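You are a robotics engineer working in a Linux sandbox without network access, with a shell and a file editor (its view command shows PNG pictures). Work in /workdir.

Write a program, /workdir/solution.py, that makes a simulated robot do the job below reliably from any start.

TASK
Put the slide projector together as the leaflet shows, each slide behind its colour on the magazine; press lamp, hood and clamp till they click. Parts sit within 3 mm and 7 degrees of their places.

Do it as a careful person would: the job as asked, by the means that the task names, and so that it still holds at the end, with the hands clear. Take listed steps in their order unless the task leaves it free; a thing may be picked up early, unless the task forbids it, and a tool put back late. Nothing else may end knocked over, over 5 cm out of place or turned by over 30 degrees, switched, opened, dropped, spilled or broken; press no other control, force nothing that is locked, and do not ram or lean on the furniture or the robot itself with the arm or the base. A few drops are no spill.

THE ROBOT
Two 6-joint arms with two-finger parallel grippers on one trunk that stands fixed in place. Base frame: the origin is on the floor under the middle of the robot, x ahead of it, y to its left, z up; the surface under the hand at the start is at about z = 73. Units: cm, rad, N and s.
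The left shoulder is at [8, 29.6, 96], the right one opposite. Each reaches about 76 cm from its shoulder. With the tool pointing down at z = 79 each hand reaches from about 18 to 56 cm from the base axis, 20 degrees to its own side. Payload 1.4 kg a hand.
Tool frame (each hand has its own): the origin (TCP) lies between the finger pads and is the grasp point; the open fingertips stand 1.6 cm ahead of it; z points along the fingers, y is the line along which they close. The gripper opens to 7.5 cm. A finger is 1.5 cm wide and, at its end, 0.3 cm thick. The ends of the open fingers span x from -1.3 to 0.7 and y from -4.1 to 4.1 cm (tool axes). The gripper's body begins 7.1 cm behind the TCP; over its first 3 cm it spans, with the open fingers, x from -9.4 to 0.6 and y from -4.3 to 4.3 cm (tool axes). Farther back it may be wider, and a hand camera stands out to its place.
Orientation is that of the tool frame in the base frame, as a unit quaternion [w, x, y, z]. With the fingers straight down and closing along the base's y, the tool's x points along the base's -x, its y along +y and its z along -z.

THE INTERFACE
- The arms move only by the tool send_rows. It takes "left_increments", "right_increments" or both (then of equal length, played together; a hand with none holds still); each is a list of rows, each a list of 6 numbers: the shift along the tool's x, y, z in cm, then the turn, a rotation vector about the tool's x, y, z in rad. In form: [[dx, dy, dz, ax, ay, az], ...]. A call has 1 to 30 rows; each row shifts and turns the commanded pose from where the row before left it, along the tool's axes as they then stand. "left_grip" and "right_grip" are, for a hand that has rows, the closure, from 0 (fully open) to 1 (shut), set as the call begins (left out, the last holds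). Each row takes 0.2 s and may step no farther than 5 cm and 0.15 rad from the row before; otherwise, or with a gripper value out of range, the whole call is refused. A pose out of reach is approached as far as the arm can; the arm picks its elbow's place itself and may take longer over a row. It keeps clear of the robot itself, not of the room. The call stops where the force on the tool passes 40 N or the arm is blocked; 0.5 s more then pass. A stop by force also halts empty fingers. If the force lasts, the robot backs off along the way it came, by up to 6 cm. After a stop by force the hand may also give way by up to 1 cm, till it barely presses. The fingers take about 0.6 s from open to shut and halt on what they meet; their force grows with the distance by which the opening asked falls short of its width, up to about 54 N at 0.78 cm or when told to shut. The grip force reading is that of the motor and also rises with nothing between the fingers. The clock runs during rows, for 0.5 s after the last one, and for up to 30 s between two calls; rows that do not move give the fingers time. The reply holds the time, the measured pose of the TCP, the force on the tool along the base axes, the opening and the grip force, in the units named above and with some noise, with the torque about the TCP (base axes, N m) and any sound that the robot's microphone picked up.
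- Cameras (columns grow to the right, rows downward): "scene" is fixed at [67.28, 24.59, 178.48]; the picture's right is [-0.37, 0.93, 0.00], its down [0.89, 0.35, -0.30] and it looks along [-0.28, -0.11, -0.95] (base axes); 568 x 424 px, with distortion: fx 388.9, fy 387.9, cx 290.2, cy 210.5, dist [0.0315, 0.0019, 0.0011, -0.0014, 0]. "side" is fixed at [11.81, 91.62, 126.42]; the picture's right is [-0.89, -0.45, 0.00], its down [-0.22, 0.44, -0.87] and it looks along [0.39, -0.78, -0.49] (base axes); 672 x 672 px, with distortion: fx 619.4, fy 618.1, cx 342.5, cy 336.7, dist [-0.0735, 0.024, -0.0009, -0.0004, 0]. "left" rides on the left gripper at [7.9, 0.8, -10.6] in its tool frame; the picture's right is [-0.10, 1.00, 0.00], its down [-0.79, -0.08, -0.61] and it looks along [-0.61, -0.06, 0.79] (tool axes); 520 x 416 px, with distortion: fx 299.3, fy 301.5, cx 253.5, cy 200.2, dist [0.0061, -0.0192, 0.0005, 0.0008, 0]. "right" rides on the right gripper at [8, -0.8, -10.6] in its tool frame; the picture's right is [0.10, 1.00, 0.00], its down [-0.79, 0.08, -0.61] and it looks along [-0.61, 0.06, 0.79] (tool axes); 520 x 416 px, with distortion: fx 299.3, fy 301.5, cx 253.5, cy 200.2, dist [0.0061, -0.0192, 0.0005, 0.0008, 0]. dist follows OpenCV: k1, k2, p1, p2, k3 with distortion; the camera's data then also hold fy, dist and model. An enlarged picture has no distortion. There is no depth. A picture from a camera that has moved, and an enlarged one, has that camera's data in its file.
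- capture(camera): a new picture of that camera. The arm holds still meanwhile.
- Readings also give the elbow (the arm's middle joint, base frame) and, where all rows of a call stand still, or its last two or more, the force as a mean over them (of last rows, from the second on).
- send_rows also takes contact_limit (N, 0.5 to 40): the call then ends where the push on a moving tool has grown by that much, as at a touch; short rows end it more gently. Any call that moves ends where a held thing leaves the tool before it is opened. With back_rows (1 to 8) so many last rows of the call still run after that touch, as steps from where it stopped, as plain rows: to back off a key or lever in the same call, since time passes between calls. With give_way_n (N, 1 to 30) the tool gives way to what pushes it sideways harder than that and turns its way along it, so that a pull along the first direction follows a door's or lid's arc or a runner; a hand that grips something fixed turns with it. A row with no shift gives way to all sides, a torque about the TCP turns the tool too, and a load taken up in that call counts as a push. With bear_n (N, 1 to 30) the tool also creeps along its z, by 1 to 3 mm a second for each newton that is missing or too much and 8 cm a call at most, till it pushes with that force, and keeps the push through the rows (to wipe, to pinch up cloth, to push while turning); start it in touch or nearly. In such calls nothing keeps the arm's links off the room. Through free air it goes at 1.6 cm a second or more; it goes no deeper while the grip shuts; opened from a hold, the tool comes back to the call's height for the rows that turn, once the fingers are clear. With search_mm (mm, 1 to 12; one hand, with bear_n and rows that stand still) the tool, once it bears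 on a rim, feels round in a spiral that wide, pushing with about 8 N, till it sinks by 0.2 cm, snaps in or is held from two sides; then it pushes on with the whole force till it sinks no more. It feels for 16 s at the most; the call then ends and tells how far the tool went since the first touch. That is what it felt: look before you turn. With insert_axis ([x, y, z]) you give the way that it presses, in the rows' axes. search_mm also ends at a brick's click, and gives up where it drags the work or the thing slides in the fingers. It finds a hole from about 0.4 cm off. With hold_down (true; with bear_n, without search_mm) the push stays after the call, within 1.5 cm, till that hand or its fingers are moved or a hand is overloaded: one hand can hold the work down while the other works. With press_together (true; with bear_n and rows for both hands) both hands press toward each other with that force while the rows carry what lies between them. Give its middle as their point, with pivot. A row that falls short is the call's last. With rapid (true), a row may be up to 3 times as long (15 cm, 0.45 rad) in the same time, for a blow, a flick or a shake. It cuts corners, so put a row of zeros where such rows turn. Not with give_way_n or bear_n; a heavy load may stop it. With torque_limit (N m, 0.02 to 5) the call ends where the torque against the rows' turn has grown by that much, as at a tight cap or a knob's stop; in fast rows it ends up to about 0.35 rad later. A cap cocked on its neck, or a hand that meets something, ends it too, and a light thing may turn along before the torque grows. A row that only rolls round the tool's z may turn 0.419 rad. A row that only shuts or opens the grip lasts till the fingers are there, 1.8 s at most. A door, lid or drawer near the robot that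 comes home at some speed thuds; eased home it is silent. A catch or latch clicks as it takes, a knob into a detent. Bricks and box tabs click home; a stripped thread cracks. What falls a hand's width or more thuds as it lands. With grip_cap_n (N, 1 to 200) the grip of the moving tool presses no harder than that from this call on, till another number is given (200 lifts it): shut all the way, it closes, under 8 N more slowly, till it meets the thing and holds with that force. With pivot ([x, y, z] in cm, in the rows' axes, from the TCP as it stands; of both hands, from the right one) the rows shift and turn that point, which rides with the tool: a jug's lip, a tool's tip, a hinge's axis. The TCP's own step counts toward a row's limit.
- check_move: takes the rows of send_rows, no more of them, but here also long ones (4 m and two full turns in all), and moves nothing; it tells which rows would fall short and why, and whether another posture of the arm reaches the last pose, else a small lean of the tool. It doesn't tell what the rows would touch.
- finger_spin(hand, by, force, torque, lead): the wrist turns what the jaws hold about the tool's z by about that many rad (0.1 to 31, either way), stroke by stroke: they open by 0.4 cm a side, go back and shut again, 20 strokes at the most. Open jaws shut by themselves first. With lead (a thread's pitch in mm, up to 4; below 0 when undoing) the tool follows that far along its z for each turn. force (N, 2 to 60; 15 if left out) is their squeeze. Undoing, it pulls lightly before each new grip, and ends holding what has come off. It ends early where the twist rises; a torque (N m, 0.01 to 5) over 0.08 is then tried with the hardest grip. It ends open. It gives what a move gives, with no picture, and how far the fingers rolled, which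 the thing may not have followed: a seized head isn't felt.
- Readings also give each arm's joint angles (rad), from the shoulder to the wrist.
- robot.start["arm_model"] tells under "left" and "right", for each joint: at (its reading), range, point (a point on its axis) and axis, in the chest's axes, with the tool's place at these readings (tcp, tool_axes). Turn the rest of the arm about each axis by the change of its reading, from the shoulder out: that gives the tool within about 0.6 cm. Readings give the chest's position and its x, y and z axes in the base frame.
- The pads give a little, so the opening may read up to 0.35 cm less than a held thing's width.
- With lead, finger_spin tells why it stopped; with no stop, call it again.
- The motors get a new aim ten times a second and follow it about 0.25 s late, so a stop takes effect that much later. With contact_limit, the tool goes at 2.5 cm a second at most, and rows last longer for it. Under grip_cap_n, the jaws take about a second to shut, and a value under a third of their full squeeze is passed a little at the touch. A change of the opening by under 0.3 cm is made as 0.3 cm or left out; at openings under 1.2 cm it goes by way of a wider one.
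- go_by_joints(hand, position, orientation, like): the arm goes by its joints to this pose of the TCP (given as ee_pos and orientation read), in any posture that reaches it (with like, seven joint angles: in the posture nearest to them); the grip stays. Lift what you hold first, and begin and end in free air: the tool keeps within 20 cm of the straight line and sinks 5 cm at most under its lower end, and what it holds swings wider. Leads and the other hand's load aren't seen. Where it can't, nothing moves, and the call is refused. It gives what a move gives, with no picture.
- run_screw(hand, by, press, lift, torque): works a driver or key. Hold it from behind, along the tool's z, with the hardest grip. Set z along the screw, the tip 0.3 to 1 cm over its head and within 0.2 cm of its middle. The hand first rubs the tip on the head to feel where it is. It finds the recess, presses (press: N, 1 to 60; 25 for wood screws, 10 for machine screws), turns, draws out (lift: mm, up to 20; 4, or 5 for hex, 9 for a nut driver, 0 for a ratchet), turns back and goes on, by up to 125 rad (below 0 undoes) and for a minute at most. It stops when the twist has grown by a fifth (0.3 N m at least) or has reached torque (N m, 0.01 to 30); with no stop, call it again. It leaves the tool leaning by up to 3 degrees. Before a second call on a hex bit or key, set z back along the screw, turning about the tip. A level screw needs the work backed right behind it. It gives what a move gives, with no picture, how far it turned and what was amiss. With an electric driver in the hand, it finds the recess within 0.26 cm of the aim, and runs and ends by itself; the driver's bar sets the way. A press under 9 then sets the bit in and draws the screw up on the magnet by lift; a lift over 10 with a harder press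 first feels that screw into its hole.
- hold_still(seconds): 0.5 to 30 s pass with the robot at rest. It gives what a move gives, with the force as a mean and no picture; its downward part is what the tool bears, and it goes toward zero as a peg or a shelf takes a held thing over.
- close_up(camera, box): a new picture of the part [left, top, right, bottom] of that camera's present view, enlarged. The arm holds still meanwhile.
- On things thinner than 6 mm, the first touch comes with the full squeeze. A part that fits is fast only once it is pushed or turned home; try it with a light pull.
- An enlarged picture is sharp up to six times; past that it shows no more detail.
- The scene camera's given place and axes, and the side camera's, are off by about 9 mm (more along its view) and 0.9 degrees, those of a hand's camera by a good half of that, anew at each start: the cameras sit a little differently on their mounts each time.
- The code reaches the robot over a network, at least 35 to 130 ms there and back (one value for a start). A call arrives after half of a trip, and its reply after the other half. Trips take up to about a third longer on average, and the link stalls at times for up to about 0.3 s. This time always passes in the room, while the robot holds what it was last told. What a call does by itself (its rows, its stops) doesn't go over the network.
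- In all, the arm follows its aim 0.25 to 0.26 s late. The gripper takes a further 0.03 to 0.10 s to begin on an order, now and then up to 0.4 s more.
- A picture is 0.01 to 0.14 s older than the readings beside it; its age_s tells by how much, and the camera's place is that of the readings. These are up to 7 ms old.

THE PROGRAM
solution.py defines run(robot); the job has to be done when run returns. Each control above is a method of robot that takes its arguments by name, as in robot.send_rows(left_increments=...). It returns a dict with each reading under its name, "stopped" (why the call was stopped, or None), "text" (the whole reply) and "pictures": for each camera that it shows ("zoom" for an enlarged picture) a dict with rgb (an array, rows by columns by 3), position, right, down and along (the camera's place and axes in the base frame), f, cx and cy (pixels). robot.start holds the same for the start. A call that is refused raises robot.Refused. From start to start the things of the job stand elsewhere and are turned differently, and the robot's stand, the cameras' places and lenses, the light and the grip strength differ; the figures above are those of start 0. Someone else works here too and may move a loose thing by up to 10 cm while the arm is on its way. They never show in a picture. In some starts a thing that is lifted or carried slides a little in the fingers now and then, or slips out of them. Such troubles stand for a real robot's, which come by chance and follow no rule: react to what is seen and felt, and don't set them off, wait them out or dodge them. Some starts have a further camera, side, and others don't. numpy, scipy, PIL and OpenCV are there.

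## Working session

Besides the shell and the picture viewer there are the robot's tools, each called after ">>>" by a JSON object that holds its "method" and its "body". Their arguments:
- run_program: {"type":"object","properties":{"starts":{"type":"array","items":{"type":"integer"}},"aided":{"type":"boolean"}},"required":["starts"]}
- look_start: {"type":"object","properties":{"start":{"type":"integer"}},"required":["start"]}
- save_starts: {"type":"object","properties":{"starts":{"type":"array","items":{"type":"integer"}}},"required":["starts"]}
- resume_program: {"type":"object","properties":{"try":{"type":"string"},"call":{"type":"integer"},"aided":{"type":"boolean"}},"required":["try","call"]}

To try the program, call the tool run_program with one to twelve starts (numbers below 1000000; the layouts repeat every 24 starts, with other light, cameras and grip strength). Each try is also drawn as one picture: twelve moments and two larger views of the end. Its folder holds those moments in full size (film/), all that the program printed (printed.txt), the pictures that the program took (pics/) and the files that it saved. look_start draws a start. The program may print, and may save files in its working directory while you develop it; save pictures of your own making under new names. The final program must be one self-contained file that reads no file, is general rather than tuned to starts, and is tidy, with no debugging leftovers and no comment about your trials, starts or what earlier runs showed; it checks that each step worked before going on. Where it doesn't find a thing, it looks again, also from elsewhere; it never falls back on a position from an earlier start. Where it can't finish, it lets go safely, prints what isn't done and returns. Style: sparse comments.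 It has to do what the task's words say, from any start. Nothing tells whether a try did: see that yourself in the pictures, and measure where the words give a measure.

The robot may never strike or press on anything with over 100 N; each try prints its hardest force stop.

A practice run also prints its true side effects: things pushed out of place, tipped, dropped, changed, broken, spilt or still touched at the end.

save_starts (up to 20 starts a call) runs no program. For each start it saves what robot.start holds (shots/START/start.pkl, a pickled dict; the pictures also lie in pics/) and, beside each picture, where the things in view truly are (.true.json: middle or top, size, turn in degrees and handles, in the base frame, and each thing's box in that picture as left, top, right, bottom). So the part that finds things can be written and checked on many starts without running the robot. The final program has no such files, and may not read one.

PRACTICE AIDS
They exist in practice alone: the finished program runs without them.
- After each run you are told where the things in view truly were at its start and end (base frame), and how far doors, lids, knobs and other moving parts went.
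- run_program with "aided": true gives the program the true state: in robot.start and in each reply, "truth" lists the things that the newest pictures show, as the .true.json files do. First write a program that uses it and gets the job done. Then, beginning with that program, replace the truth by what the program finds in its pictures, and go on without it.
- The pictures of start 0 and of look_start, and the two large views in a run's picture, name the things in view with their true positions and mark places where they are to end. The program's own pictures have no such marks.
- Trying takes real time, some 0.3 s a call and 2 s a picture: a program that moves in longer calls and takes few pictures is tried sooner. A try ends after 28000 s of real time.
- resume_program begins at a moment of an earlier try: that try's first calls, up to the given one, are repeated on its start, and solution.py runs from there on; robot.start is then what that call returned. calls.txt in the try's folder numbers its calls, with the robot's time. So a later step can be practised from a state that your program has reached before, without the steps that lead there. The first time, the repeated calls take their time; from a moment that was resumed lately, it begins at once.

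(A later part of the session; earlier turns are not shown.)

```bash
cd /workdir && cat src/plan.py
```

```text
DOWN = np.diag([-1.0, 1, -1])


def hand_points():
    """Points on the hand: place at zero opening, the side of the finger they move with, and the room they need."""
    out = []
    for z in [*np.arange(1.55, -3, -0.38), *np.arange(-3.5, -7, -0.9)]:
        back, thick = np.interp(-z, [-1.55, 5.3], [-0.6, -9.4]), np.interp(-z, [-1.55, 1.1, 5.3], [0.3, 0.8, 2.4])
        for x in np.linspace(0.7, back, int((0.7 - back) / (0.4 if z > -3 else 1.0)) + 2):
            room = 0.13 + 0.06 * max(-z, 0)
            out += [(x, s * y, z, s, room) for s in SIGNS for y in (max(-0.03 * z, 0), thick)]
    out += [(x, y, z, 0, 0.7) for x in np.linspace(-9.4, 0.7, 6) for y in np.linspace(-4.3, 4.3, 6) for z in (-7.1, -9)]
    out += [(x - 4.4, y, z, 0, 0.9) for z, r in ((-11, 3.2), (-13.5, 3.2), (-16, 4), (-18.5, 4.2), (-21, 4.2), (-25, 4)) for x, y in circle(r, n=10)]
    out += [(x, 0, -12.4, 0, 1.2) for x in (0, 2, 4, 6)] + [(-9.3, y, -11, 0, 0.7) for y in (-1.6, 1.6)]
    out += [(8.7 + x, y, -12.1 + z, 0, 0.6) for x, z in circle(1.5, n=4) for y in (-1.8, 0, 1.8)]
    out = np.array(out)
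    out = out[bunched(out[:, :3] + np.outer(out[:, 3], 9 * EY))]
    return out[:, :3], out[:, 3], out[:, 4]


HAND, FINGER_SIDE, ROOM = hand_points()
PAD = (FINGER_SIDE != 0) & (np.abs(HAND[:, 1]) < 0.06) & (HAND[:, 2] > -1.5)
HULL = HAND[ConvexHull(HAND).vertices]


def hand_at(opening):
    return HAND + np.outer(FINGER_SIDE * opening / 2, EY)


def clearance(T, points, room, scene, limit=0.3):
    """For each pose, the least distance from the table and from the things that its points keep beyond their room; exact up to limit."""
    T, fill = np.float32(T).reshape(-1, 4, 4), np.minimum(np.arange(-(-len(points) // BUNCH) * BUNCH), len(points) - 1).reshape(-1, BUNCH)
    points, room = np.float32(points)[fill], np.broadcast_to(np.float32(room), len(points))[fill]
    middle = (points.min(1) + points.max(1)) / 2
    size = (np.linalg.norm(points - middle[:, None], axis=2) + room).max(1) + limit
    centres, least = middle @ T[:, :3, :3].transpose(0, 2, 1) + T[:, None, :3, 3], np.full(len(T), limit, np.float32)
    i, j = np.nonzero(centres[..., 2] < TOP + size)
    np.minimum.at(least, i, ((points[j] @ T[i, 2, :3, None])[..., 0] + T[i, 2, 3:] - TOP - room[j]).min(1))
    i, j = np.nonzero((centres[..., 2] < TOP + 14 + size) & (least > -1)[:, None])
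    low, high = (centres[i, j] - size[j, None]).T.copy(), (centres[i, j] + size[j, None]).T.copy()
    for model, pose in scene:
        corners = apply(pose, model.corners)
        k = np.flatnonzero(np.all([(high[n] > corners[:, n].min()) & (low[n] < corners[:, n].max()) for n in range(3)], 0))
        if len(k):
            gaps = model.distance(apply(inv(pose), centres[i[k], j[k]]))
            k = k[(gaps < size[j[k]] + 0.1) & (least[i[k]] > -0.1)]
            local = np.float32(inv(pose)) @ T[i[k]]
            P = points[j[k]] @ local[:, :3, :3].transpose(0, 2, 1) + local[:, None, :3, 3]
            np.minimum.at(least, i[k], (model.distance(P) - room[j[k]]).min(1))
    return least


def raised(T, way):
    out = T.copy()
    out[..., :3, 3] += way
    return out


def way_out(T):
    """The direction in which open fingers leave a part: between straight up and straight back."""
    y, z = T[..., :3, 1], T[..., :3, 2]
    return unit(EZ - y * y[..., 2:] - z)


class Grasps:
    """The ways of holding one kind of part: tool poses in the part's frame, with width and cost."""

    def __init__(self, poses, widths, costs):
        self.poses, self.widths, self.costs = map(np.array, (poses, widths, costs))

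    @classmethod
    def around(cls, model, families):
        """Each family is a closing axis, a width, points on the part, spots on the pads that meet them, and a cost."""
        poses, widths, costs = [], [], []
        for axis, width, anchors, spots, cost in families:
            first = np.cross(axis, EZ if abs(axis[2]) < 0.5 else EX)
            zs = [rot(axis, a) @ first for a in np.radians(np.arange(0, 360, 7.5))]
            R = np.array([np.column_stack([np.cross(s * axis, z), s * axis, z]) for z in zs for s in SIGNS])
            for x, z, least, dearer in spots:
                T = np.array([frame(r, anchor - r @ [x, 0, z]) for anchor in anchors for r in R])
                gaps = model.distance(hand_at(width + 0.3) @ T[:, :3, :3].transpose(0, 2, 1) + T[:, None, :3, 3])
                touch = np.minimum(*[(gaps[:, PAD & (FINGER_SIDE == s)] < 0.28).sum(1) for s in SIGNS])
                good = ((gaps - np.where(FINGER_SIDE, 0.05, ROOM)).min(1) > 0) & (touch >= least)
                lever = np.linalg.norm(np.cross(T[:, :3, 3] + z * T[:, :3, 2] - model.centre, axis)[:, :2], axis=1)
                poses.append(T[good])
                widths.append(np.full(good.sum(), width))
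                costs.append((cost + dearer + 2.0 / np.maximum(touch, 1) + 0.04 * lever)[good])
        return cls(*map(np.concatenate, (poses, widths, costs)))


FULL, TIP, CORNERS = [(-0.2, 0.75, 5, 0)], [(0.05, 1.1, 3, 0.4)], [(0.55, 1.4, 1, 0.6), (-0.45, 1.4, 1, 0.6)]


def plate_grasps(thickness, inset, edge_cost):
    ring = [(0, y, z) for y in (-inset, 0, inset) for z in (-inset, 0, inset) if y or z]
    along, spots = (-1.6, -0.8, 0, 0.8, 1.6), FULL + TIP + CORNERS
    return [(EX, thickness, ring, FULL, 0), (EY, 5.0, [(0, 0, v) for v in along], spots, edge_cost), (EZ, 5.0, [(0, v, 0) for v in along], spots, edge_cost)]


def spins(axis, count):
    return [turn(axis, 2 * np.pi * k / count) for k in range(count)]


FAMILIES = {
    'lamp': [(EY, 2.2, [(0, 0, z) for z in (2.6, 3.2, 3.8, 4.5)], FULL + TIP, 0), (EZ, 6.0, [(0, 0, 3.0)], FULL + TIP, 1.0)],
    'mirror': plate_grasps(0.6, 1.6, 0.6), 'filter': plate_grasps(0.4, 1.6, 0.6), 'condenser': plate_grasps(0.78, 2.0, 0),
    **{c: plate_grasps(0.3, 1.65, 1.5) for c in LABELS},
    'hood': [(EY, 2.9, [(x, 0, z) for x in (-4.1, -3, -1.8, -0.5, 1, 2.2) for z in (7.6, 7.95)], FULL + TIP, 0)],
    'lens': [(EY, 3.82, [(x, 0, 0) for x in (-1.6, -1, -0.5, 0, 0.4)], FULL + TIP, 0), (EY, 4.36, [(2.7, 0, 0)], FULL + TIP, 0.5),
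             (EY, 4.3, [(3.4, 0, 0), (-3.3, 0, 0)], FULL + TIP, 0.7)],
    'clamp': [(EY, 5.38, [(x, 0, z) for x in (-0.6, 0, 0.6) for z in (0.9, 1.6, 2.3, 3.1)], FULL, 0),
              *[(EY, 0.7, [(x, s * 2.34, z) for x in (-0.6, 0.6) for z in (0.9, 1.7)], FULL + TIP, 1) for s in SIGNS],
              (EZ, 0.64, [(x, y, 3.45) for x in (-0.6, 0.6) for y in (-1, 0, 1)], FULL + TIP, 1),
              (EZ, 3.77, [(x, s * 2.34, 1.885) for x in (-0.5, 0.5) for s in SIGNS], FULL, 1),
              (EX, 2.46, [(0, y, 3.2) for y in (-2.2, 0, 2.2)], FULL + TIP, 0.5)],
    'magazine': [(EY, 5.67, [(x, 0, 1.7) for x in (-4, -2, 0, 2, 4)], FULL, 0), (EX, 0.32, [(-5.5, y, 1.8) for y in (-0.6, 0.6)], FULL, 1.5),
                 *[(EY, 0.9, [(x, s * 2.38, 1.6) for x in (-2.25, -0.75, 0.75, 2.25)], FULL, 0.7) for s in SIGNS]],
    'projector': [(EX, 0.8, [(GATE_X, AXIS_Y + y, 8.7) for y in (-2.4, -1.2, 0, 1.2, 2.4)], FULL, 0.3), (EY, 6.4, [(GATE_X, AXIS_Y, 8.2)], FULL, 0)]}
SQUARE = [a @ b for a in spins(EX, 4) for b in spins(EZ, 2)]
ALIKE = {'lamp': spins(EZ, 36), 'lens': spins(EX, 36), 'mirror': spins(EX, 4), 'filter': SQUARE, 'condenser': SQUARE, 'clamp': spins(EZ, 2),
         'hood': [np.eye(4)], 'magazine': [np.eye(4)], **{c: [a @ b for a in spins(EX, 2) for b in spins(EZ, 2)] for c in LABELS}}
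ROUND = {'lamp': EZ, 'lens': EX}
STANDS = {'lamp': [turn(EY, np.pi / 2)], 'lens': [np.eye(4)], 'hood': [np.eye(4)], 'magazine': [np.eye(4)],
          'condenser': [*spins(EX, 4), *spins(EY, 4)[1::2]], 'clamp': spins(EY, 4), **{c: spins(EY, 4)[1::2] for c in ('mirror', 'filter', *LABELS)}}
HOLDERS = {'mirror': ('optics tray', [-7.5]), 'filter': ('optics tray', [7.5]), 'condenser': ('optics tray', [-2.5, 2.5]),
           **{c: ('slide tray', [x for x, _ in SLIDE_HOLDERS]) for c in LABELS}}
PICK_GAP, DROP_GAP, BACK_OFF, REGRASP = 0.45, 0.28, 5.0, 2.5


@lru_cache(None)
def grasps_of(kind):
    return Grasps.around(MODELS[kind], FAMILIES[kind])


def ease(arm, T, lift):
    """The cost of working at tool poses: infinite out of reach, least upright and well within it."""
    q, spare, free = arm.solve(T)
    cost = np.full(len(T), np.inf)
    k = np.flatnonzero((spare > 0.5) & (free > 0.06))
    for way in (lift * EZ, BACK_OFF * way_out(T[k])) if len(k) else ():
        _, more_spare, more_free = arm.solve(raised(T[k], way))
        spare[k], free[k] = np.minimum(spare[k], more_spare + 0.3), np.minimum(free[k], more_free + 0.02)
    wrist = T[:, :2, 3] + T[:, :2, :3] @ arm.kin.wrist - arm.kin.base[:2]
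    k = (spare > 0.5) & (free > 0.06) & (wrist[:, 0] > 8) & (np.linalg.norm(wrist, axis=1) > 15)
    cost[k] = (np.maximum(1.2 - spare / 3, 0) ** 2 + np.maximum(1 - free / 0.25, 0) ** 2 + 2.0 * (1 + T[:, 2, 2]) ** 2 + 0.5 * (1 + T[:, 2, 2]))[k]
    return cost


class Station:
    """Like poses of a part at one place, with the cost of each grasp there, by arm, in the best of them."""

    def __init__(self, kind, poses, gaps=PICK_GAP, extra=0.0, holder=None, stops=(1.0,), skews=0.0):
        self.model, self.poses, self.holder, self.stops = MODELS[kind], np.array(poses), holder, stops
        self.gaps, self.extra, self.skews = [np.broadcast_to(x, len(poses)) for x in (gaps, extra, skews)]

    def estimate(self, arms, grasps):
        """Costs by arm, pose and grasp, with nothing in the way but the table."""
        T = (self.poses[:, None] @ grasps.poses).reshape(-1, 4, 4)
        cost, k = np.full((len(arms), len(T)), np.inf), np.flatnonzero(T[:, 2, 2] < -0.3)
        k = k[(T[k, 2, :3] @ HULL.T).min(1) + T[k, 2, 3] > TOP - 0.15]
        cost[:, k] = [ease(arm, T[k], max(self.stops[0] + 1, 3)) for arm in arms] if len(k) else 0
        return cost.reshape(len(arms), len(self.poses), -1) + self.extra[:, None]

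    def rate(self, arms, scene, grasps, itself=(), leeway=0.0):
        T = (self.poses[:, None] @ grasps.poses).reshape(-1, 4, 4)
        opening = np.minimum(grasps.widths + 2 * self.gaps[:, None], 7.5).ravel()
        cost = self.estimate(arms, grasps).reshape(len(arms), -1)
        for width in np.unique(opening):
            k, least = np.flatnonzero((opening == width) & np.isfinite(cost).any(0)), NEAR
            for back, up in ((0, 0.2), (1.2, 0), (2.8, 0), (BACK_OFF, 0), (0, 2.5)):
                least = np.minimum(least, clearance(raised(T[k], back * way_out(T[k]) + up * EZ), hand_at(width), ROOM - leeway, [*scene, *itself * (up < 1)]))
                cost[:, k[least <= 0]] = np.inf
                k, least = k[least > 0], least[least > 0]
            cost[:, k] += 0.8 * np.maximum(1 - least / 0.3, 0)
        cost = cost.reshape(len(arms), len(self.poses), -1)
        self.grasps, self.cost, self.best = grasps, cost.min(1), cost.argmin(1)
        return self

    def tool(self, a, g):
        k = self.best[a, g]
        return self.poses[k] @ self.grasps.poses[g], min(self.grasps.widths[g] + 2 * self.gaps[k], 7.5)


def lying(thing):
    """The pose of a thing; a round one is spun so that its y axis is level."""
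    T, axis = thing.pose, ROUND.get(thing.kind)
    level = np.cross(EZ, T[:3, :3] @ axis) if axis is not None else np.zeros(3)
    return T @ frame(Rot.align_vectors([axis, unit(level) @ T[:3, :3]], [axis, EY])[0].as_matrix()) if np.linalg.norm(level) > 0.3 else T


def twists(kind):
    return [turn(ROUND[kind], a) for a in np.radians([0, 25, -25, 180, 155, 205])] if kind in ROUND else [np.eye(4)]


def swung(thing, angle):
    return shift(thing.centre) @ turn(EZ, angle) @ shift(-thing.centre) @ lying(thing)


def start_station(thing, rough):
    """Where a part is taken; if rough, also with the fingers barely open, or askew so that they turn it as they close."""
    poses = [lying(thing) @ S for S in (ALIKE[thing.kind] if thing.kind in ROUND else [np.eye(4)])]
    ways = [(T, PICK_GAP, 0, 0) for T in poses] + [(T, 0.24, 1.0, 0) for T in poses if rough]
    if rough and thing.parent is None:
        ways += [(swung(thing, s * a) @ S, 0.5 + 3 * a, 1.5 + 4 * a * a, s * a) for a in np.radians([12, 24, 36, 48]) for s in SIGNS for S in twists(thing.kind)]
    poses, gaps, extra, skews = zip(*ways)
    return Station(thing.kind, poses, gaps, extra, skews=skews)


def resting(model, R, P):
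    return frame(R, P - [*(R @ model.centre)[:2], (model.points @ R[2]).min()])


def on_table(world, P, margin):
    return cv2.pointPolygonTest(np.float32(world.outline[:, :2]), (float(P[0]), float(P[1])), True) > margin


def free_spots(world, thing, scene, count=8):
    """Level places, well inside the table or a tray, that are far from everything and handy for an arm."""
    size = np.sort(thing.model.high.max(0) - thing.model.centre)[1]
    ring = np.column_stack([circle(size + 0.3, n=8), np.zeros(8)])
    spots = [(x, y, level) for x in np.arange(27, 64, 2.0) for y in np.arange(-58, 74, 2.0) for level in [world.level([x, y, TOP])]
             if on_table(world, (x, y), size + 3) and (world.level(ring + [x, y, TOP]) == level).all()]
    T, room = np.array([shift(p) for p in spots]), np.zeros(len(spots))
    for radius in [0.4 * size, *(size + np.arange(0, 8))]:
        points = np.array([(x, y, z + 0.25 * max(radius - size, 0)) for x, y in circle(radius, n=int(4 * radius) + 4) for z in (0.7, 2.5)])
        free = clearance(T, points, 0.55, scene) > 0
        T, room = (T[free], room[free]) if radius <= size + 0.1 else (T, room + free * (room >= radius - size - 1.1))
    spots, chosen = T[:, :3, 3], []
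    for n, arm in enumerate(world.arms):
        reach = np.linalg.norm(spots[:, :2] - arm.kin.base[:2], axis=1)
        for P in spots[np.argsort(np.maximum(reach - 50, 0) ** 2 / 25 + np.maximum(34 - reach, 0) + 0.08 * np.linalg.norm(spots - thing.centre, axis=1) - room)]:
            if len(chosen) < count * (n + 1) and all(np.linalg.norm(P - Q) > 5 for Q in chosen):
                chosen.append(P)
    return chosen


def rests(world, thing, scene):
    """Stations at which a part can be put down to be taken anew."""
    kind, model, skin, out = thing.kind, thing.model, thing.model.skin(0.8), []
    for P in free_spots(world, thing, scene):
        poses = np.array([resting(model, (heading @ S)[:3, :3], P) for S in STANDS[kind] for heading in spins(EZ, 18)])
        room = clearance(raised(poses, 1.0 * EZ), skin, 0.8, scene)
        far = 0.015 * np.linalg.norm(P - thing.centre)
        for T in poses[room > 0]:
            if (world.level(apply(T, 0.3 * model.centre + 0.7 * model.corners)) == P[2]).all():
                out.append(Station(kind, [T @ S for S in twists(kind)], extra=far))
    tray, places = HOLDERS.get(kind, (None, ()))
    for x in places if tray in world.things else ():
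        T = world[tray].pose @ shift(x, HOLDER_Y, BOARD + 2.5)
        if clearance(raised(T, 1.0 * EZ), skin, 0.5, world.scene([thing, world[tray]]))[0] > 0:
            out += [Station(kind, [T @ S], DROP_GAP, 0.5, world[tray], (1.9,)) for S in (ALIKE[kind] if kind == 'condenser' else SQUARE)]
    return out


class Move:
    """One pick and place: the arm, the grasp, the two stations and the cost of all that is still to do."""

    def __init__(self, a, g, first, second, cost):
        self.a, self.g, self.first, self.second, self.cost = a, g, first, second, cost


def cheapest(cost):
    return np.unravel_index(cost.argmin(), cost.shape)


def shortlist(grasps, stations, ends):
    """For each turn of the tool, the grasps that best suit a way of resting together with another one or with an end."""
    ways = {tuple(s.poses[0][2, :3].round(1)): s for s in stations}.values()
    T = [s.poses[:, None] @ grasps.poses for s in ways]
    low = [(P[..., 2, :3] @ HULL.T).min(-1) + P[..., 2, 3] - (s.model.points @ s.poses[0][2, :3]).min() - s.poses[0][2, 3] for s, P in zip(ways, T)]
    stands = [np.where((h > -0.05) & (P[..., 2, 2] < -0.3), 3 * np.maximum(0.3 - h, 0), np.inf).min(0) for h, P in zip(low, T)]
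    turns = np.unique(np.column_stack([grasps.poses[:, :3, 1:3].reshape(-1, 6), grasps.widths]).round(2) + 0.0, axis=0, return_inverse=True)[1].ravel()
    wanted = []
    for first, second in product(stands, [*stands, *ends]):
        cost = first + second + grasps.costs
        order = np.argsort(cost)[:np.isfinite(cost).sum()]
        wanted.append(order[np.unique(turns[order], return_index=True)[1]])
    return np.unique(np.concatenate(wanted))


def connect(world, thing, start, goal, scene, leeway=0.0):
    """The first move of the cheapest way between two rated stations, with up to two rests in between."""
    arms, grasps = world.arms, start.grasps
    taking, leaving = start.cost + grasps.costs, goal.cost + grasps.costs
    a, g = cheapest(taking + goal.cost)
    direct = Move(a, g, start, goal, taking[a, g] + goal.cost[a, g])
    if direct.cost <= taking.min() + leaving.min() + REGRASP:
        return direct
    stations = rests(world, thing, scene)
    if not stations:
        return direct
    wanted = shortlist(grasps, stations, [*start.cost, *goal.cost])
    some = Grasps(grasps.poses[wanted], grasps.widths[wanted], grasps.costs[wanted])
    cost, rated = np.float32([s.estimate(arms, some).min(1) for s in stations]), set()
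    while True:
        holding, waiting = [leaving[:, wanted]], []
        for _ in range(2):
            waiting.append((cost + holding[-1]).min((1, 2)) + REGRASP)
            holding.append((cost + waiting[-1][:, None, None]).min(0) + some.costs)
        level, a, g = cheapest(total := np.array(holding[1:]) + start.cost[:, wanted])
        if total.min() >= direct.cost - 0.2:
            return direct
        path = [(cost[:, a, g] + waiting[level]).argmin()]
        if level:
            path.append((cost[(slice(None), *cheapest(cost[path[0]] + holding[1]))] + waiting[0]).argmin())
        if rated.issuperset(path):
            return Move(a, wanted[g], start, stations[path[0]].rate(arms, scene, grasps, (), leeway), total.min())
        for k in set(path) - rated:
            cost[k] = stations[k].rate(arms, scene, some, (), leeway).cost
            rated.add(k)


def plan_pick(world, thing, goal, bias):
    """How to take a part on its way to a goal; bias gives extra costs by arm and grasp."""
    arms, scene, grasps = world.arms, world.scene([thing]), grasps_of(thing.kind)
    goal.rate(arms, scene, grasps)
    for rough in (False, True):
        start = start_station(thing, rough).rate(arms, scene, grasps, [(thing.model, thing.pose)])
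        start.cost += bias
        move = connect(world, thing, start, goal, scene)
        if move.cost < 11:
            break
    return move


def in_hand(world, thing, more=None):
    """A station that allows only the present hold, which comes first among its grasps."""
    arm, start = thing.parent, Station(thing.kind, [thing.pose])
    parts = [Grasps([inv(thing.local)], [arm.width], [0]), *([more] if more else [])]
    start.grasps = Grasps(*[np.concatenate([getattr(g, k) for g in parts]) for k in ('poses', 'widths', 'costs')])
    start.cost = np.full((2, len(start.grasps.poses)), np.inf)
    start.cost[world.arms.index(arm), 0] = 0
    return start


def plan_rest(world, thing):
    """The easiest place to put a held part down."""
    a, start, scene = world.arms.index(thing.parent), in_hand(world, thing), world.scene([thing])
    moves = [Move(a, 0, start, s, s.rate(world.arms, scene, start.grasps, (), 0.2).cost[a, 0]) for s in rests(world, thing, scene)]
    return min(moves, key=lambda move: move.cost, default=Move(a, 0, start, start, np.inf))


def plan_place(world, thing, goal, firm):
    """Where to take a part as it now lies in the hand; straight to the goal only if the hold is firm."""
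    start, scene = in_hand(world, thing, grasps_of(thing.kind)), world.scene([thing])
    goal.rate(world.arms, scene, start.grasps, (), 0.1).cost[:, 0] += 0 if firm else np.inf
    move = connect(world, thing, start, goal, scene, 0.1)
    return move if np.isfinite(move.cost) else plan_rest(world, thing)


# Where the hands work on the projector: the line along which they close, their points, and their most lean.
WORK = {'filter': (EX, [(-11, AXIS_Y, 9), (-0.6, AXIS_Y, 9)], 40), 'hood': (EY, [(HOOD_X, AXIS_Y, 12), (HOOD_X, AXIS_Y, 17)], 24),
        'clamp': (EY, [(CRADLE_X, AXIS_Y, 8), (CRADLE_X, AXIS_Y, 10)], 40), 'magazine': (EY, [(*WELL, 6)], 32),
        'red': (EX, [(-3.5, WELL[1], 9), (5.5, WELL[1], 9)], 40)}


def plan_pull(world, done):
    """The way along the table that would bring the projector within easier reach, if one is worth it."""
    projector = world['projector']
    steps = np.array([(-x, y, 0) for x in np.arange(0, 22.0) for y in np.arange(-10, 11, 2.0)])
    along = lambda ways: raised(np.tile(projector.pose, (len(ways), 1, 1)), ways)
    cost = 0.05 * np.linalg.norm(steps, axis=1) + 0.7 * steps.any(1)
    for name in set(WORK) - set(done):
        axis, points, most = WORK[name]
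        turns = [rot(axis, a) @ rot(EZ, np.pi * (k + axis[0] / 2)) @ DOWN for a in np.radians(np.arange(-most, most + 1, 8)) for k in (0, 1)]
        T = along(steps)[:, None, None] @ np.array([[frame(R, P) for P in points] for R in turns])
        strains = np.array([ease(arm, T.reshape(-1, 4, 4), 3).reshape(T.shape[:3]).max(2).min(1) for arm in world.arms])
        strains[np.argmax([np.linalg.norm(arm.kin.base - world.things.get(name, projector).centre) for arm in world.arms])] += 1.2
        cost += np.minimum(strains.min(0), 4)
    corners, scene = rectangle(-13.2, 13.2, -8.5, 8.5), world.scene([projector, *world.riders(projector)])
    rim = np.vstack([lift(np.linspace(a, b, 36), z) for a, b in zip(corners, np.roll(corners, 1, 0)) for z in (0.6, 2.4)])
    for step in steps[np.argsort(cost)]:
        if not step.any():
            return None
        path = along(np.outer(np.linspace(0, 1, 20), step))
        room = clearance(path, rim, 0, scene, 0.55)
        if room.min() > room[0] - 0.12 and room[5:].min() > 0.05 and all(on_table(world, P, 0.5) for P in apply(path[-1], lift(corners, 0))):
            return step


def plan_haul(world, step, bias):
    """How to hold the projector for a pull."""
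    projector, grasps = world['projector'], grasps_of('projector')
    start = Station('projector', [projector.pose]).rate(world.arms, world.scene([projector]), grasps, [(projector.model, projector.pose)])
    end = Station('projector', [raised(projector.pose, step)]).rate(world.arms, world.scene([projector, *world.riders(projector)]), grasps)
    cost = start.cost + end.cost + grasps.costs + bias
    return Move(*cheapest(cost), start, end, cost.min())
```

```bash
cd /workdir && cat src/world.py
```

```text
class Filter:
    """One Kalman filter for the errors of the arms and cameras and for the poses of all that stands free."""

    def __init__(self):
        self.cov, self.blocks = np.zeros((0, 0)), {}

    def reset(self, owner, cov):
        if owner not in self.blocks:
            self.blocks[owner] = slice(len(self.cov), len(self.cov) + len(cov))
            self.cov = np.pad(self.cov, (0, len(cov)))
        k = self.blocks[owner]
        self.cov[k], self.cov[:, k] = 0, 0
        self.cov[k, k] = cov

    def loosen(self, owner, cov, keep=1.0):
        k = self.blocks[owner]
        self.cov[k] *= np.reshape(keep, (-1, 1))
        self.cov[:, k] *= keep
        self.cov[k, k] += cov

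    def rows(self, terms):
        H = np.zeros((6, len(self.cov)))
        for owner, J in terms:
            H[:, self.blocks[owner]] += J
        return H

    def doubt(self, terms):
        H = self.rows(terms)
        return H @ self.cov @ H.T

    def tie(self, owner, terms, cov):
        """Lets an owner's error be the given sum of other errors, plus some of its own."""
        self.reset(owner, cov)
        H, k = self.rows(terms), self.blocks[owner]
        across = H @ self.cov
        self.cov[k] += across
        self.cov[:, k] += across.T
        self.cov[k, k] += across @ H.T

    def update(self, terms, info, vector, noise):
        H = self.rows(terms)
        gain = self.cov @ H.T @ np.linalg.inv(np.eye(6) + info @ (H @ self.cov @ H.T + noise))
        self.cov -= gain @ info @ H @ self.cov
        self.cov = (self.cov + self.cov.T) / 2
        step = gain @ vector
        for owner, k in self.blocks.items():
            owner.nudge(step[k])


def both(T):
    return np.kron(np.eye(2), T[:3, :3])


class Place:
    """An estimated pose, free or riding on a parent."""

    def __init__(self, local, parent=None):
        self.local, self.parent = local, parent

    @property
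    def pose(self):
        return self.parent.pose @ self.local if self.parent else self.local

    def nudge(self, delta):
        self.local = moved(self.local, delta)

    def terms(self, point):
        """How each estimated error moves a point that rides on this place."""
        own = carry(self.pose[:3, 3], point)
        return [(self, own @ both(self.parent.pose)), *self.parent.terms(point)] if self.parent else [(self, own)]


class Thing(Place):
    def __init__(self, name, pose):
        super().__init__(pose)
        self.name, self.kind = name, name.rstrip(' 12')
        self.model, self.seen = MODELS[self.kind], 0

    @property
    def centre(self):
        return apply(self.pose, self.model.centre)


def pose_of(picture):
    return frame(Rot.from_matrix(np.stack([picture[k] for k in ('right', 'down', 'along')], 1)).as_matrix(), picture['position'])


class Arm:
    """Where a hand truly is, from its readings and the estimated errors of its joints and its mounting."""

    DOUBT = np.concatenate([np.full(6, 0.04), np.full(3, 0.5), np.full(3, 0.014), np.full(6, 0.005), np.full(6, 0.003)]) ** 2
    MASSES = np.array([0, 0.7, 0.7, 0.4, 0.4, 0.7]) * 0.098

    def __init__(self, side, start):
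        self.side, self.kin = side, Kinematics(start['arm_model'][side], np.array(start['chest position']))
        self.error = np.zeros(len(self.DOUBT))
        self.set(self.take(start))
        picture = start['pictures'][side]
        self.lens = {k: picture[k] for k in ('f', 'cx', 'cy')} | {'size': np.array(picture['rgb'].shape[1::-1])}
        self.mount = inv(self.read) @ pose_of(picture)
        self.camera = Place(self.mount, self)
        self.aim, self.rests, self.width = self.read, 3, 0.0

    def take(self, reply):
        w, x, y, z = reply[self.side + '_orientation']
        self.opening, self.squeeze = reply[self.side + '_opening'], reply[self.side + '_grasp_force']
        self.force = np.array(reply[self.side + '_wrist_force'])
        return frame(Rot.from_quat([x, y, z, w]).as_matrix(), reply[self.side + '_ee_pos'])

    def set(self, read):
        self.read, self.q = read, self.kin.solve(read)[0]
        self.nudge(0)

    def axes(self, q):
        """The joints' axes, points on them, and the torque of the arm's weight on each."""
        links = [np.eye(4), *self.kin.chain(q)]
        axes = np.array([T[:3, :3] @ a for T, a in zip(links, self.kin.axis)])
        points = np.array([apply(T, p) for T, p in zip(links, self.kin.point)])
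        weights = np.array([apply(T, p) for T, p in zip(links[1:], self.kin.point[[1, 2, 3, 4, 5, 5]])])
        torque = [np.cross(weights[j:] - points[j], -EZ).T @ self.MASSES[j:] @ axes[j] for j in range(6)]
        return axes, points, np.array(torque)

    def offsets(self, q):
        return self.error[:6] + self.error[12:18] * self.axes(q)[2] + self.error[18:]

    def nudge(self, delta):
        self.error = self.error + delta
        self.stand = moved(shift(self.kin.base), self.error[6:12]) @ shift(-self.kin.base)
        self.pose = self.stand @ self.kin.forward(self.q + self.offsets(self.q)) @ inv(self.kin.forward(self.q)) @ self.read

    def terms(self, point):
        axes, points, torque = self.axes(self.q + self.error[:6])
        J = np.vstack([np.cross(axes, point - points).T, axes.T])
        return [(self, np.hstack([J, carry(self.kin.base, point), J * torque, J]))]

    def solve(self, T):
        """Joint readings for true poses, the reach left over and the distance from the joint stops."""
        q, spare, _ = self.kin.solve(inv(self.stand) @ T)
        q = q - self.error[:6]
        return q, spare, np.minimum(q - self.kin.range[:, 0], self.kin.range[:, 1] - q).min(-1)

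    def true(self, q):
        return self.stand @ self.kin.forward(q + self.error[:6])

    def reading(self, T):
        q = self.solve(T)[0]
        return self.kin.forward(q + self.error[:6] - self.offsets(q))


FLAT = spread([0, 0, 0.03], [0.1, 0.1, 0])
BLUR = spread(0.02, 0.1)


def in_range(P):
    return 15 < P[0] < 105 and abs(P[1]) < 80


class World:
    """What is known about the arms, the cameras and the things on the table."""

    def __init__(self, start):
        self.filter, self.things, self.last_seen = Filter(), {}, {}
        self.arms = [Arm(side, start) for side in ('left', 'right')]
        for arm in self.arms:
            self.filter.reset(arm, np.diag(arm.DOUBT))
            self.filter.reset(arm.camera, spread(0.45, 0.4))
        self.overhead = Place(pose_of(start['pictures']['scene']))
        A = both(self.overhead.pose)
        self.filter.reset(self.overhead, A @ spread([0.4, 0.4, 1.3], 0.6) @ A.T)
        self.outline, self.looks = np.zeros((0, 3)), 0

    def __getitem__(self, name):
        return self.things[name]

    def scene(self, without=(), hands=False):
        out = [(t.model, t.pose) for t in self.things.values() if t not in without] + [(BEAM, np.eye(4))]
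        return out + [(finger_model(round(arm.opening, 2)), arm.pose) for arm in self.arms if hands]

    def riders(self, place):
        return [r for t in self.things.values() if t.parent is place for r in (t, *self.riders(t))]

    def follow(self, arm, read):
        """Takes a new reading; the play in the joints is drawn anew as they turn."""
        before = arm.q
        arm.set(read)
        keep = np.ones(len(arm.DOUBT))
        keep[18:] = np.exp(-(np.abs(arm.q - before) + 0.3 * np.abs(arm.q - before).max()) / 0.3)
        self.filter.loosen(arm, np.diag(arm.DOUBT * (1 - keep ** 2)), keep)
        arm.nudge(arm.error * (keep - 1))

    def level(self, P):
        """The height of what lies under points: the table, a tray or the projector's deck."""
        height = np.zeros(np.shape(P)[:-1])
        for name, half, top in (('optics tray', (10.7, 15), BOARD), ('slide tray', (10.7, 15), BOARD), ('projector', (13.5, 8.8), DECK)):
            if name in self.things:
                height = np.maximum(height, top * (np.abs(apply(inv(self[name].pose), P)[..., :2]) < half).all(-1))
        return TOP + height

    def seen_from(self, camera, place):
        point = place.pose[:3, 3]
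        return place.terms(point) + [(owner, -J) for owner, J in camera.terms(point)]

    def absorb(self, view, camera, place, result, noise=BLUR):
        """Takes a fit into the filter; it must have been made with the camera's present pose."""
        seen, cov = inv(camera.pose) @ result.pose, self.filter.cov
        for _ in range(1 + 2 * (np.abs(difference(result.pose, place.pose)).max() > 0.5)):
            self.filter.cov = cov.copy()
            vector = result.info @ difference(camera.pose @ seen, place.pose) + result.pull
            self.filter.update(self.seen_from(camera, place), result.info, vector, noise)
        view.pose = camera.pose

    def measure(self, view, camera, thing, extra=0, start=None):
        """Fits a thing near where it is believed to be."""
        cov, riders = 2.5 * self.filter.doubt(self.seen_from(camera, thing)) + spread(0.08, 0.4) + extra, self.riders(thing)
        return fit(view, thing.model, thing.pose, cov, self.scene([thing, *riders], True), [(t.model, inv(thing.pose) @ t.pose) for t in riders], start)

    def upset(self, thing):
        """How a thing may have moved unseen: slid in the fingers, been pushed along the table, or knocked."""
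        if isinstance(thing.parent, Arm):
            point, cov = np.array([0, 0, 0.7]), spread([0.5, 0.03, 0.5], [1.5, 10, 1.5])
        else:
            point = apply(thing.local, thing.model.centre)
            cov = spread([3.5, 3.5, 0.01], [0.05, 0.05, 10]) if thing.model.radius > 10 else spread([0.8, 0.8, 0.4], 12)
        lever = carry(point, thing.local[:3, 3])
        return lever @ cov @ lever.T

    def confirm(self, view, camera, thing, suspect=False):
        """Measures a thing, also farther off where it fits badly or is suspect, and learns from a good fit."""
        result = self.measure(view, camera, thing)
        if result.count > 40 and not result.good:
            result = max(result, self.measure(view, camera, thing, start=result.pose), key=lambda f: f.merit)
        if suspect or (result.count > 150 and not result.good and thing.parent is None):
            wide, A = self.upset(thing), both(thing.parent.pose) if thing.parent else np.eye(6)
            other = self.measure(view, camera, thing, A @ wide @ A.T)
            if other.good and other.support > result.support + (0.05 if result.fair else -0.02):
                self.filter.loosen(thing, wide)
                result = other
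        if result.good or (result.fair and suspect):
            self.absorb(view, camera, thing, result)
            thing.seen = self.looks
        return result

    def observe(self, view, camera, focus=None):
        """Learns from all that a view shows, the large things first; returns the fit of the thing in focus."""
        self.looks += 1
        loose = [t for t in self.things.values() if t is not focus and t.name != 'leaflet' and (t.parent is None or t.model.radius > 5)]
        near = [t for t in loose if view.depth(t.centre) > 3 and view.holds(view.project(t.centre), -t.model.radius * view.f / view.depth(t.centre))]
        counts = {t: len(Edges(view, t.model, t.pose, self.scene([t], True), 8).index) for t in near}
        for thing in sorted(near, key=lambda t: -counts[t] * t.model.radius ** 0.5):
            if counts[thing] >= 20:
                self.confirm(view, camera, thing)
        return self.confirm(view, camera, focus, True) if focus else None

    def put(self, name, pose, cov, parent=None):
        thing = self.things.setdefault(name, Thing(name, pose))
        thing.parent, thing.local = parent, inv(parent.pose) @ pose if parent else pose
        A = both(inv(parent.pose)) if parent else np.eye(6)
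        self.filter.reset(thing, A @ cov @ A.T)
        return thing

    def forget(self, thing):
        self.last_seen[thing.name] = self.things.pop(thing.name).centre

    def hand_over(self, thing, parent, cov):
        """Lets a thing ride on another parent, or on none, from where it now is."""
        pose = thing.pose
        terms = thing.terms(pose[:3, 3]) + [(o, -J) for o, J in (parent.terms(pose[:3, 3]) if parent else [])]
        A = both(inv(parent.pose)) if parent else np.eye(6)
        own = sum(J for o, J in terms if o is thing)
        cov = cov + self.filter.doubt([(thing, own)])
        self.filter.tie(thing, [(o, A @ J) for o, J in terms if o is not thing], A @ cov @ A.T)
        thing.parent, thing.local = parent, inv(parent.pose) @ pose if parent else pose

    def adopt(self, view, camera, name, result):
        """Starts a thing anew from a fit; large things lie flat on the table."""
        T, model = result.pose, MODELS[name.rstrip(' 12')]
        if model.radius > 10:
            flat = frame(rot(EZ, np.arctan2(T[1, 0], T[0, 0])), T[:3, 3] + (T[:3, 3] - view.eye) * (TOP - T[2, 3]) / (T[2, 3] - view.eye[2]))
            thing = self.put(name, flat, FLAT + spread([5, 5, 0], [0, 0, 10]))
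        else:
            lever = carry(apply(T, model.centre), T[:3, 3])
            thing = self.put(name, T, lever @ spread([3, 3, 0.35], [5, 5, 15]) @ lever.T)
        self.absorb(view, camera, thing, result, BLUR if model.radius > 10 and name != 'leaflet' else 9 * BLUR + spread(0.3, 1) * (name == 'leaflet'))
        return thing

    def discover(self, survey, camera, name, least=0.3):
        """Looks for a thing all over a view, and starts it anew where it is found."""
        large, thing = MODELS[name.rstrip(' 12')].radius > 10, self.things.get(name)
        scene = self.scene([thing, *self.riders(thing)] if thing else [], True)
        result = survey.find(name.rstrip(' 12'), scene, (lambda P: TOP) if large else self.level, in_range, 2 if large else 4)
        if result.merit > least:
            thing = self.adopt(survey.view, camera, name, result)
            survey.take(thing.model, thing.pose)
        return result.merit > least

    def find_trays(self, survey):
        """Finds the two trays and what stands in their holders."""
        view = survey.view
        first = survey.find('board', self.scene(), allowed=in_range).pose
        second = survey.find('board', self.scene(), allowed=lambda P: in_range(P) and np.linalg.norm(P - first[:3, 3]) > 25).pose
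        ways = [[T, T @ turn(EZ, np.pi)] for T in (first, second)]
        holder = lambda T, x: T @ shift(x, HOLDER_Y, BOARD + 2.5)
        colours = lambda T: np.array([[survey.agreement(MODELS[c], holder(T, x)) for c in LABELS] for x, _ in SLIDE_HOLDERS])
        k, slides = max(((k, T) for k in (0, 1) for T in ways[k]), key=lambda way: colours(way[1]).max(1).sum())
        optics = max(ways[1 - k], key=lambda T: sum(survey.check(name, holder(T, x), spread(0.2, 2), self.scene()).merit
                                                    for name, x in (('mirror', -7.5), ('filter', 7.5))))
        for name, T in (('slide tray', inv(view.pose) @ slides), ('optics tray', inv(view.pose) @ optics)):
            result = survey.check(name, view.pose @ T, spread([0.3, 0.3, 0.7], 1), self.scene())
            if result.merit > 0.3:
                self.adopt(view, self.overhead, name, result)
        held, around = [], self.scene()
        if 'optics tray' in self.things:
            held += [(name, holder(self['optics tray'].pose, x), 'optics tray', 0.15) for name, x in (('mirror', -7.5), ('filter', 7.5))]
        if 'slide tray' in self.things:
            T = self['slide tray'].pose
            held += [(LABELS[c], holder(T, SLIDE_HOLDERS[h][0]), 'slide tray', 0.15) for h, c in zip(*linear_sum_assignment(-colours(T)))]
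            held.append(('lens', T @ shift(LENS_REST[0] + LENS_OFFSET, LENS_REST[1], 3.31), 'slide tray', 0.5))
        for name, T, tray, least in held:
            if survey.check(name, T, spread(0.08, 1), around + [(MODELS[n], P) for n, P, _, _ in held if n != name]).merit > least:
                survey.take(self.put(name, T, spread([0.06, 0.06, 0.03], [1.5, 1.5, 1]), self[tray]).model, T)

    def take_stock(self, survey, fitted=()):
        """Checks what is known against a view from overhead, and looks for all that is missing or has moved."""
        view, merits = survey.view, {}
        self.looks += 1
        for thing in sorted(self.things.values(), key=lambda t: -t.model.radius):
            if thing.model.radius > 10:
                merits[thing.name] = float(thing.name == 'leaflet' or self.confirm(view, self.overhead, thing, True).good)
            elif thing.name not in fitted and not isinstance(thing.parent, Arm):
                merits[thing.name] = survey.check(thing.kind, thing.pose, spread(0.15, 2), self.scene([thing], True)).merit + 0.2 * bool(thing.parent)
            if 'tray' not in thing.name and merits.get(thing.name, 1) > 0.35:
                survey.take(thing.model, thing.pose, 0 if thing.name == 'projector' else -1)
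        if not merits.get('projector'):
            self.discover(survey, self.overhead, 'projector')
        if not any('tray' in name for name in self.things):
            self.find_trays(survey)
        for name in ('leaflet', 'hood', 'magazine', 'lens', 'clamp', 'lamp', 'condenser 1', 'condenser 2', 'mirror', 'filter', *LABELS):
            if name not in self.things or merits.get(name, 1) <= 0.35:
                self.discover(survey, self.overhead, name, 0.45 if name in self.things else 0.3)
        if not len(self.outline):
            self.outline = view.on_level(survey.outline, TOP)
```

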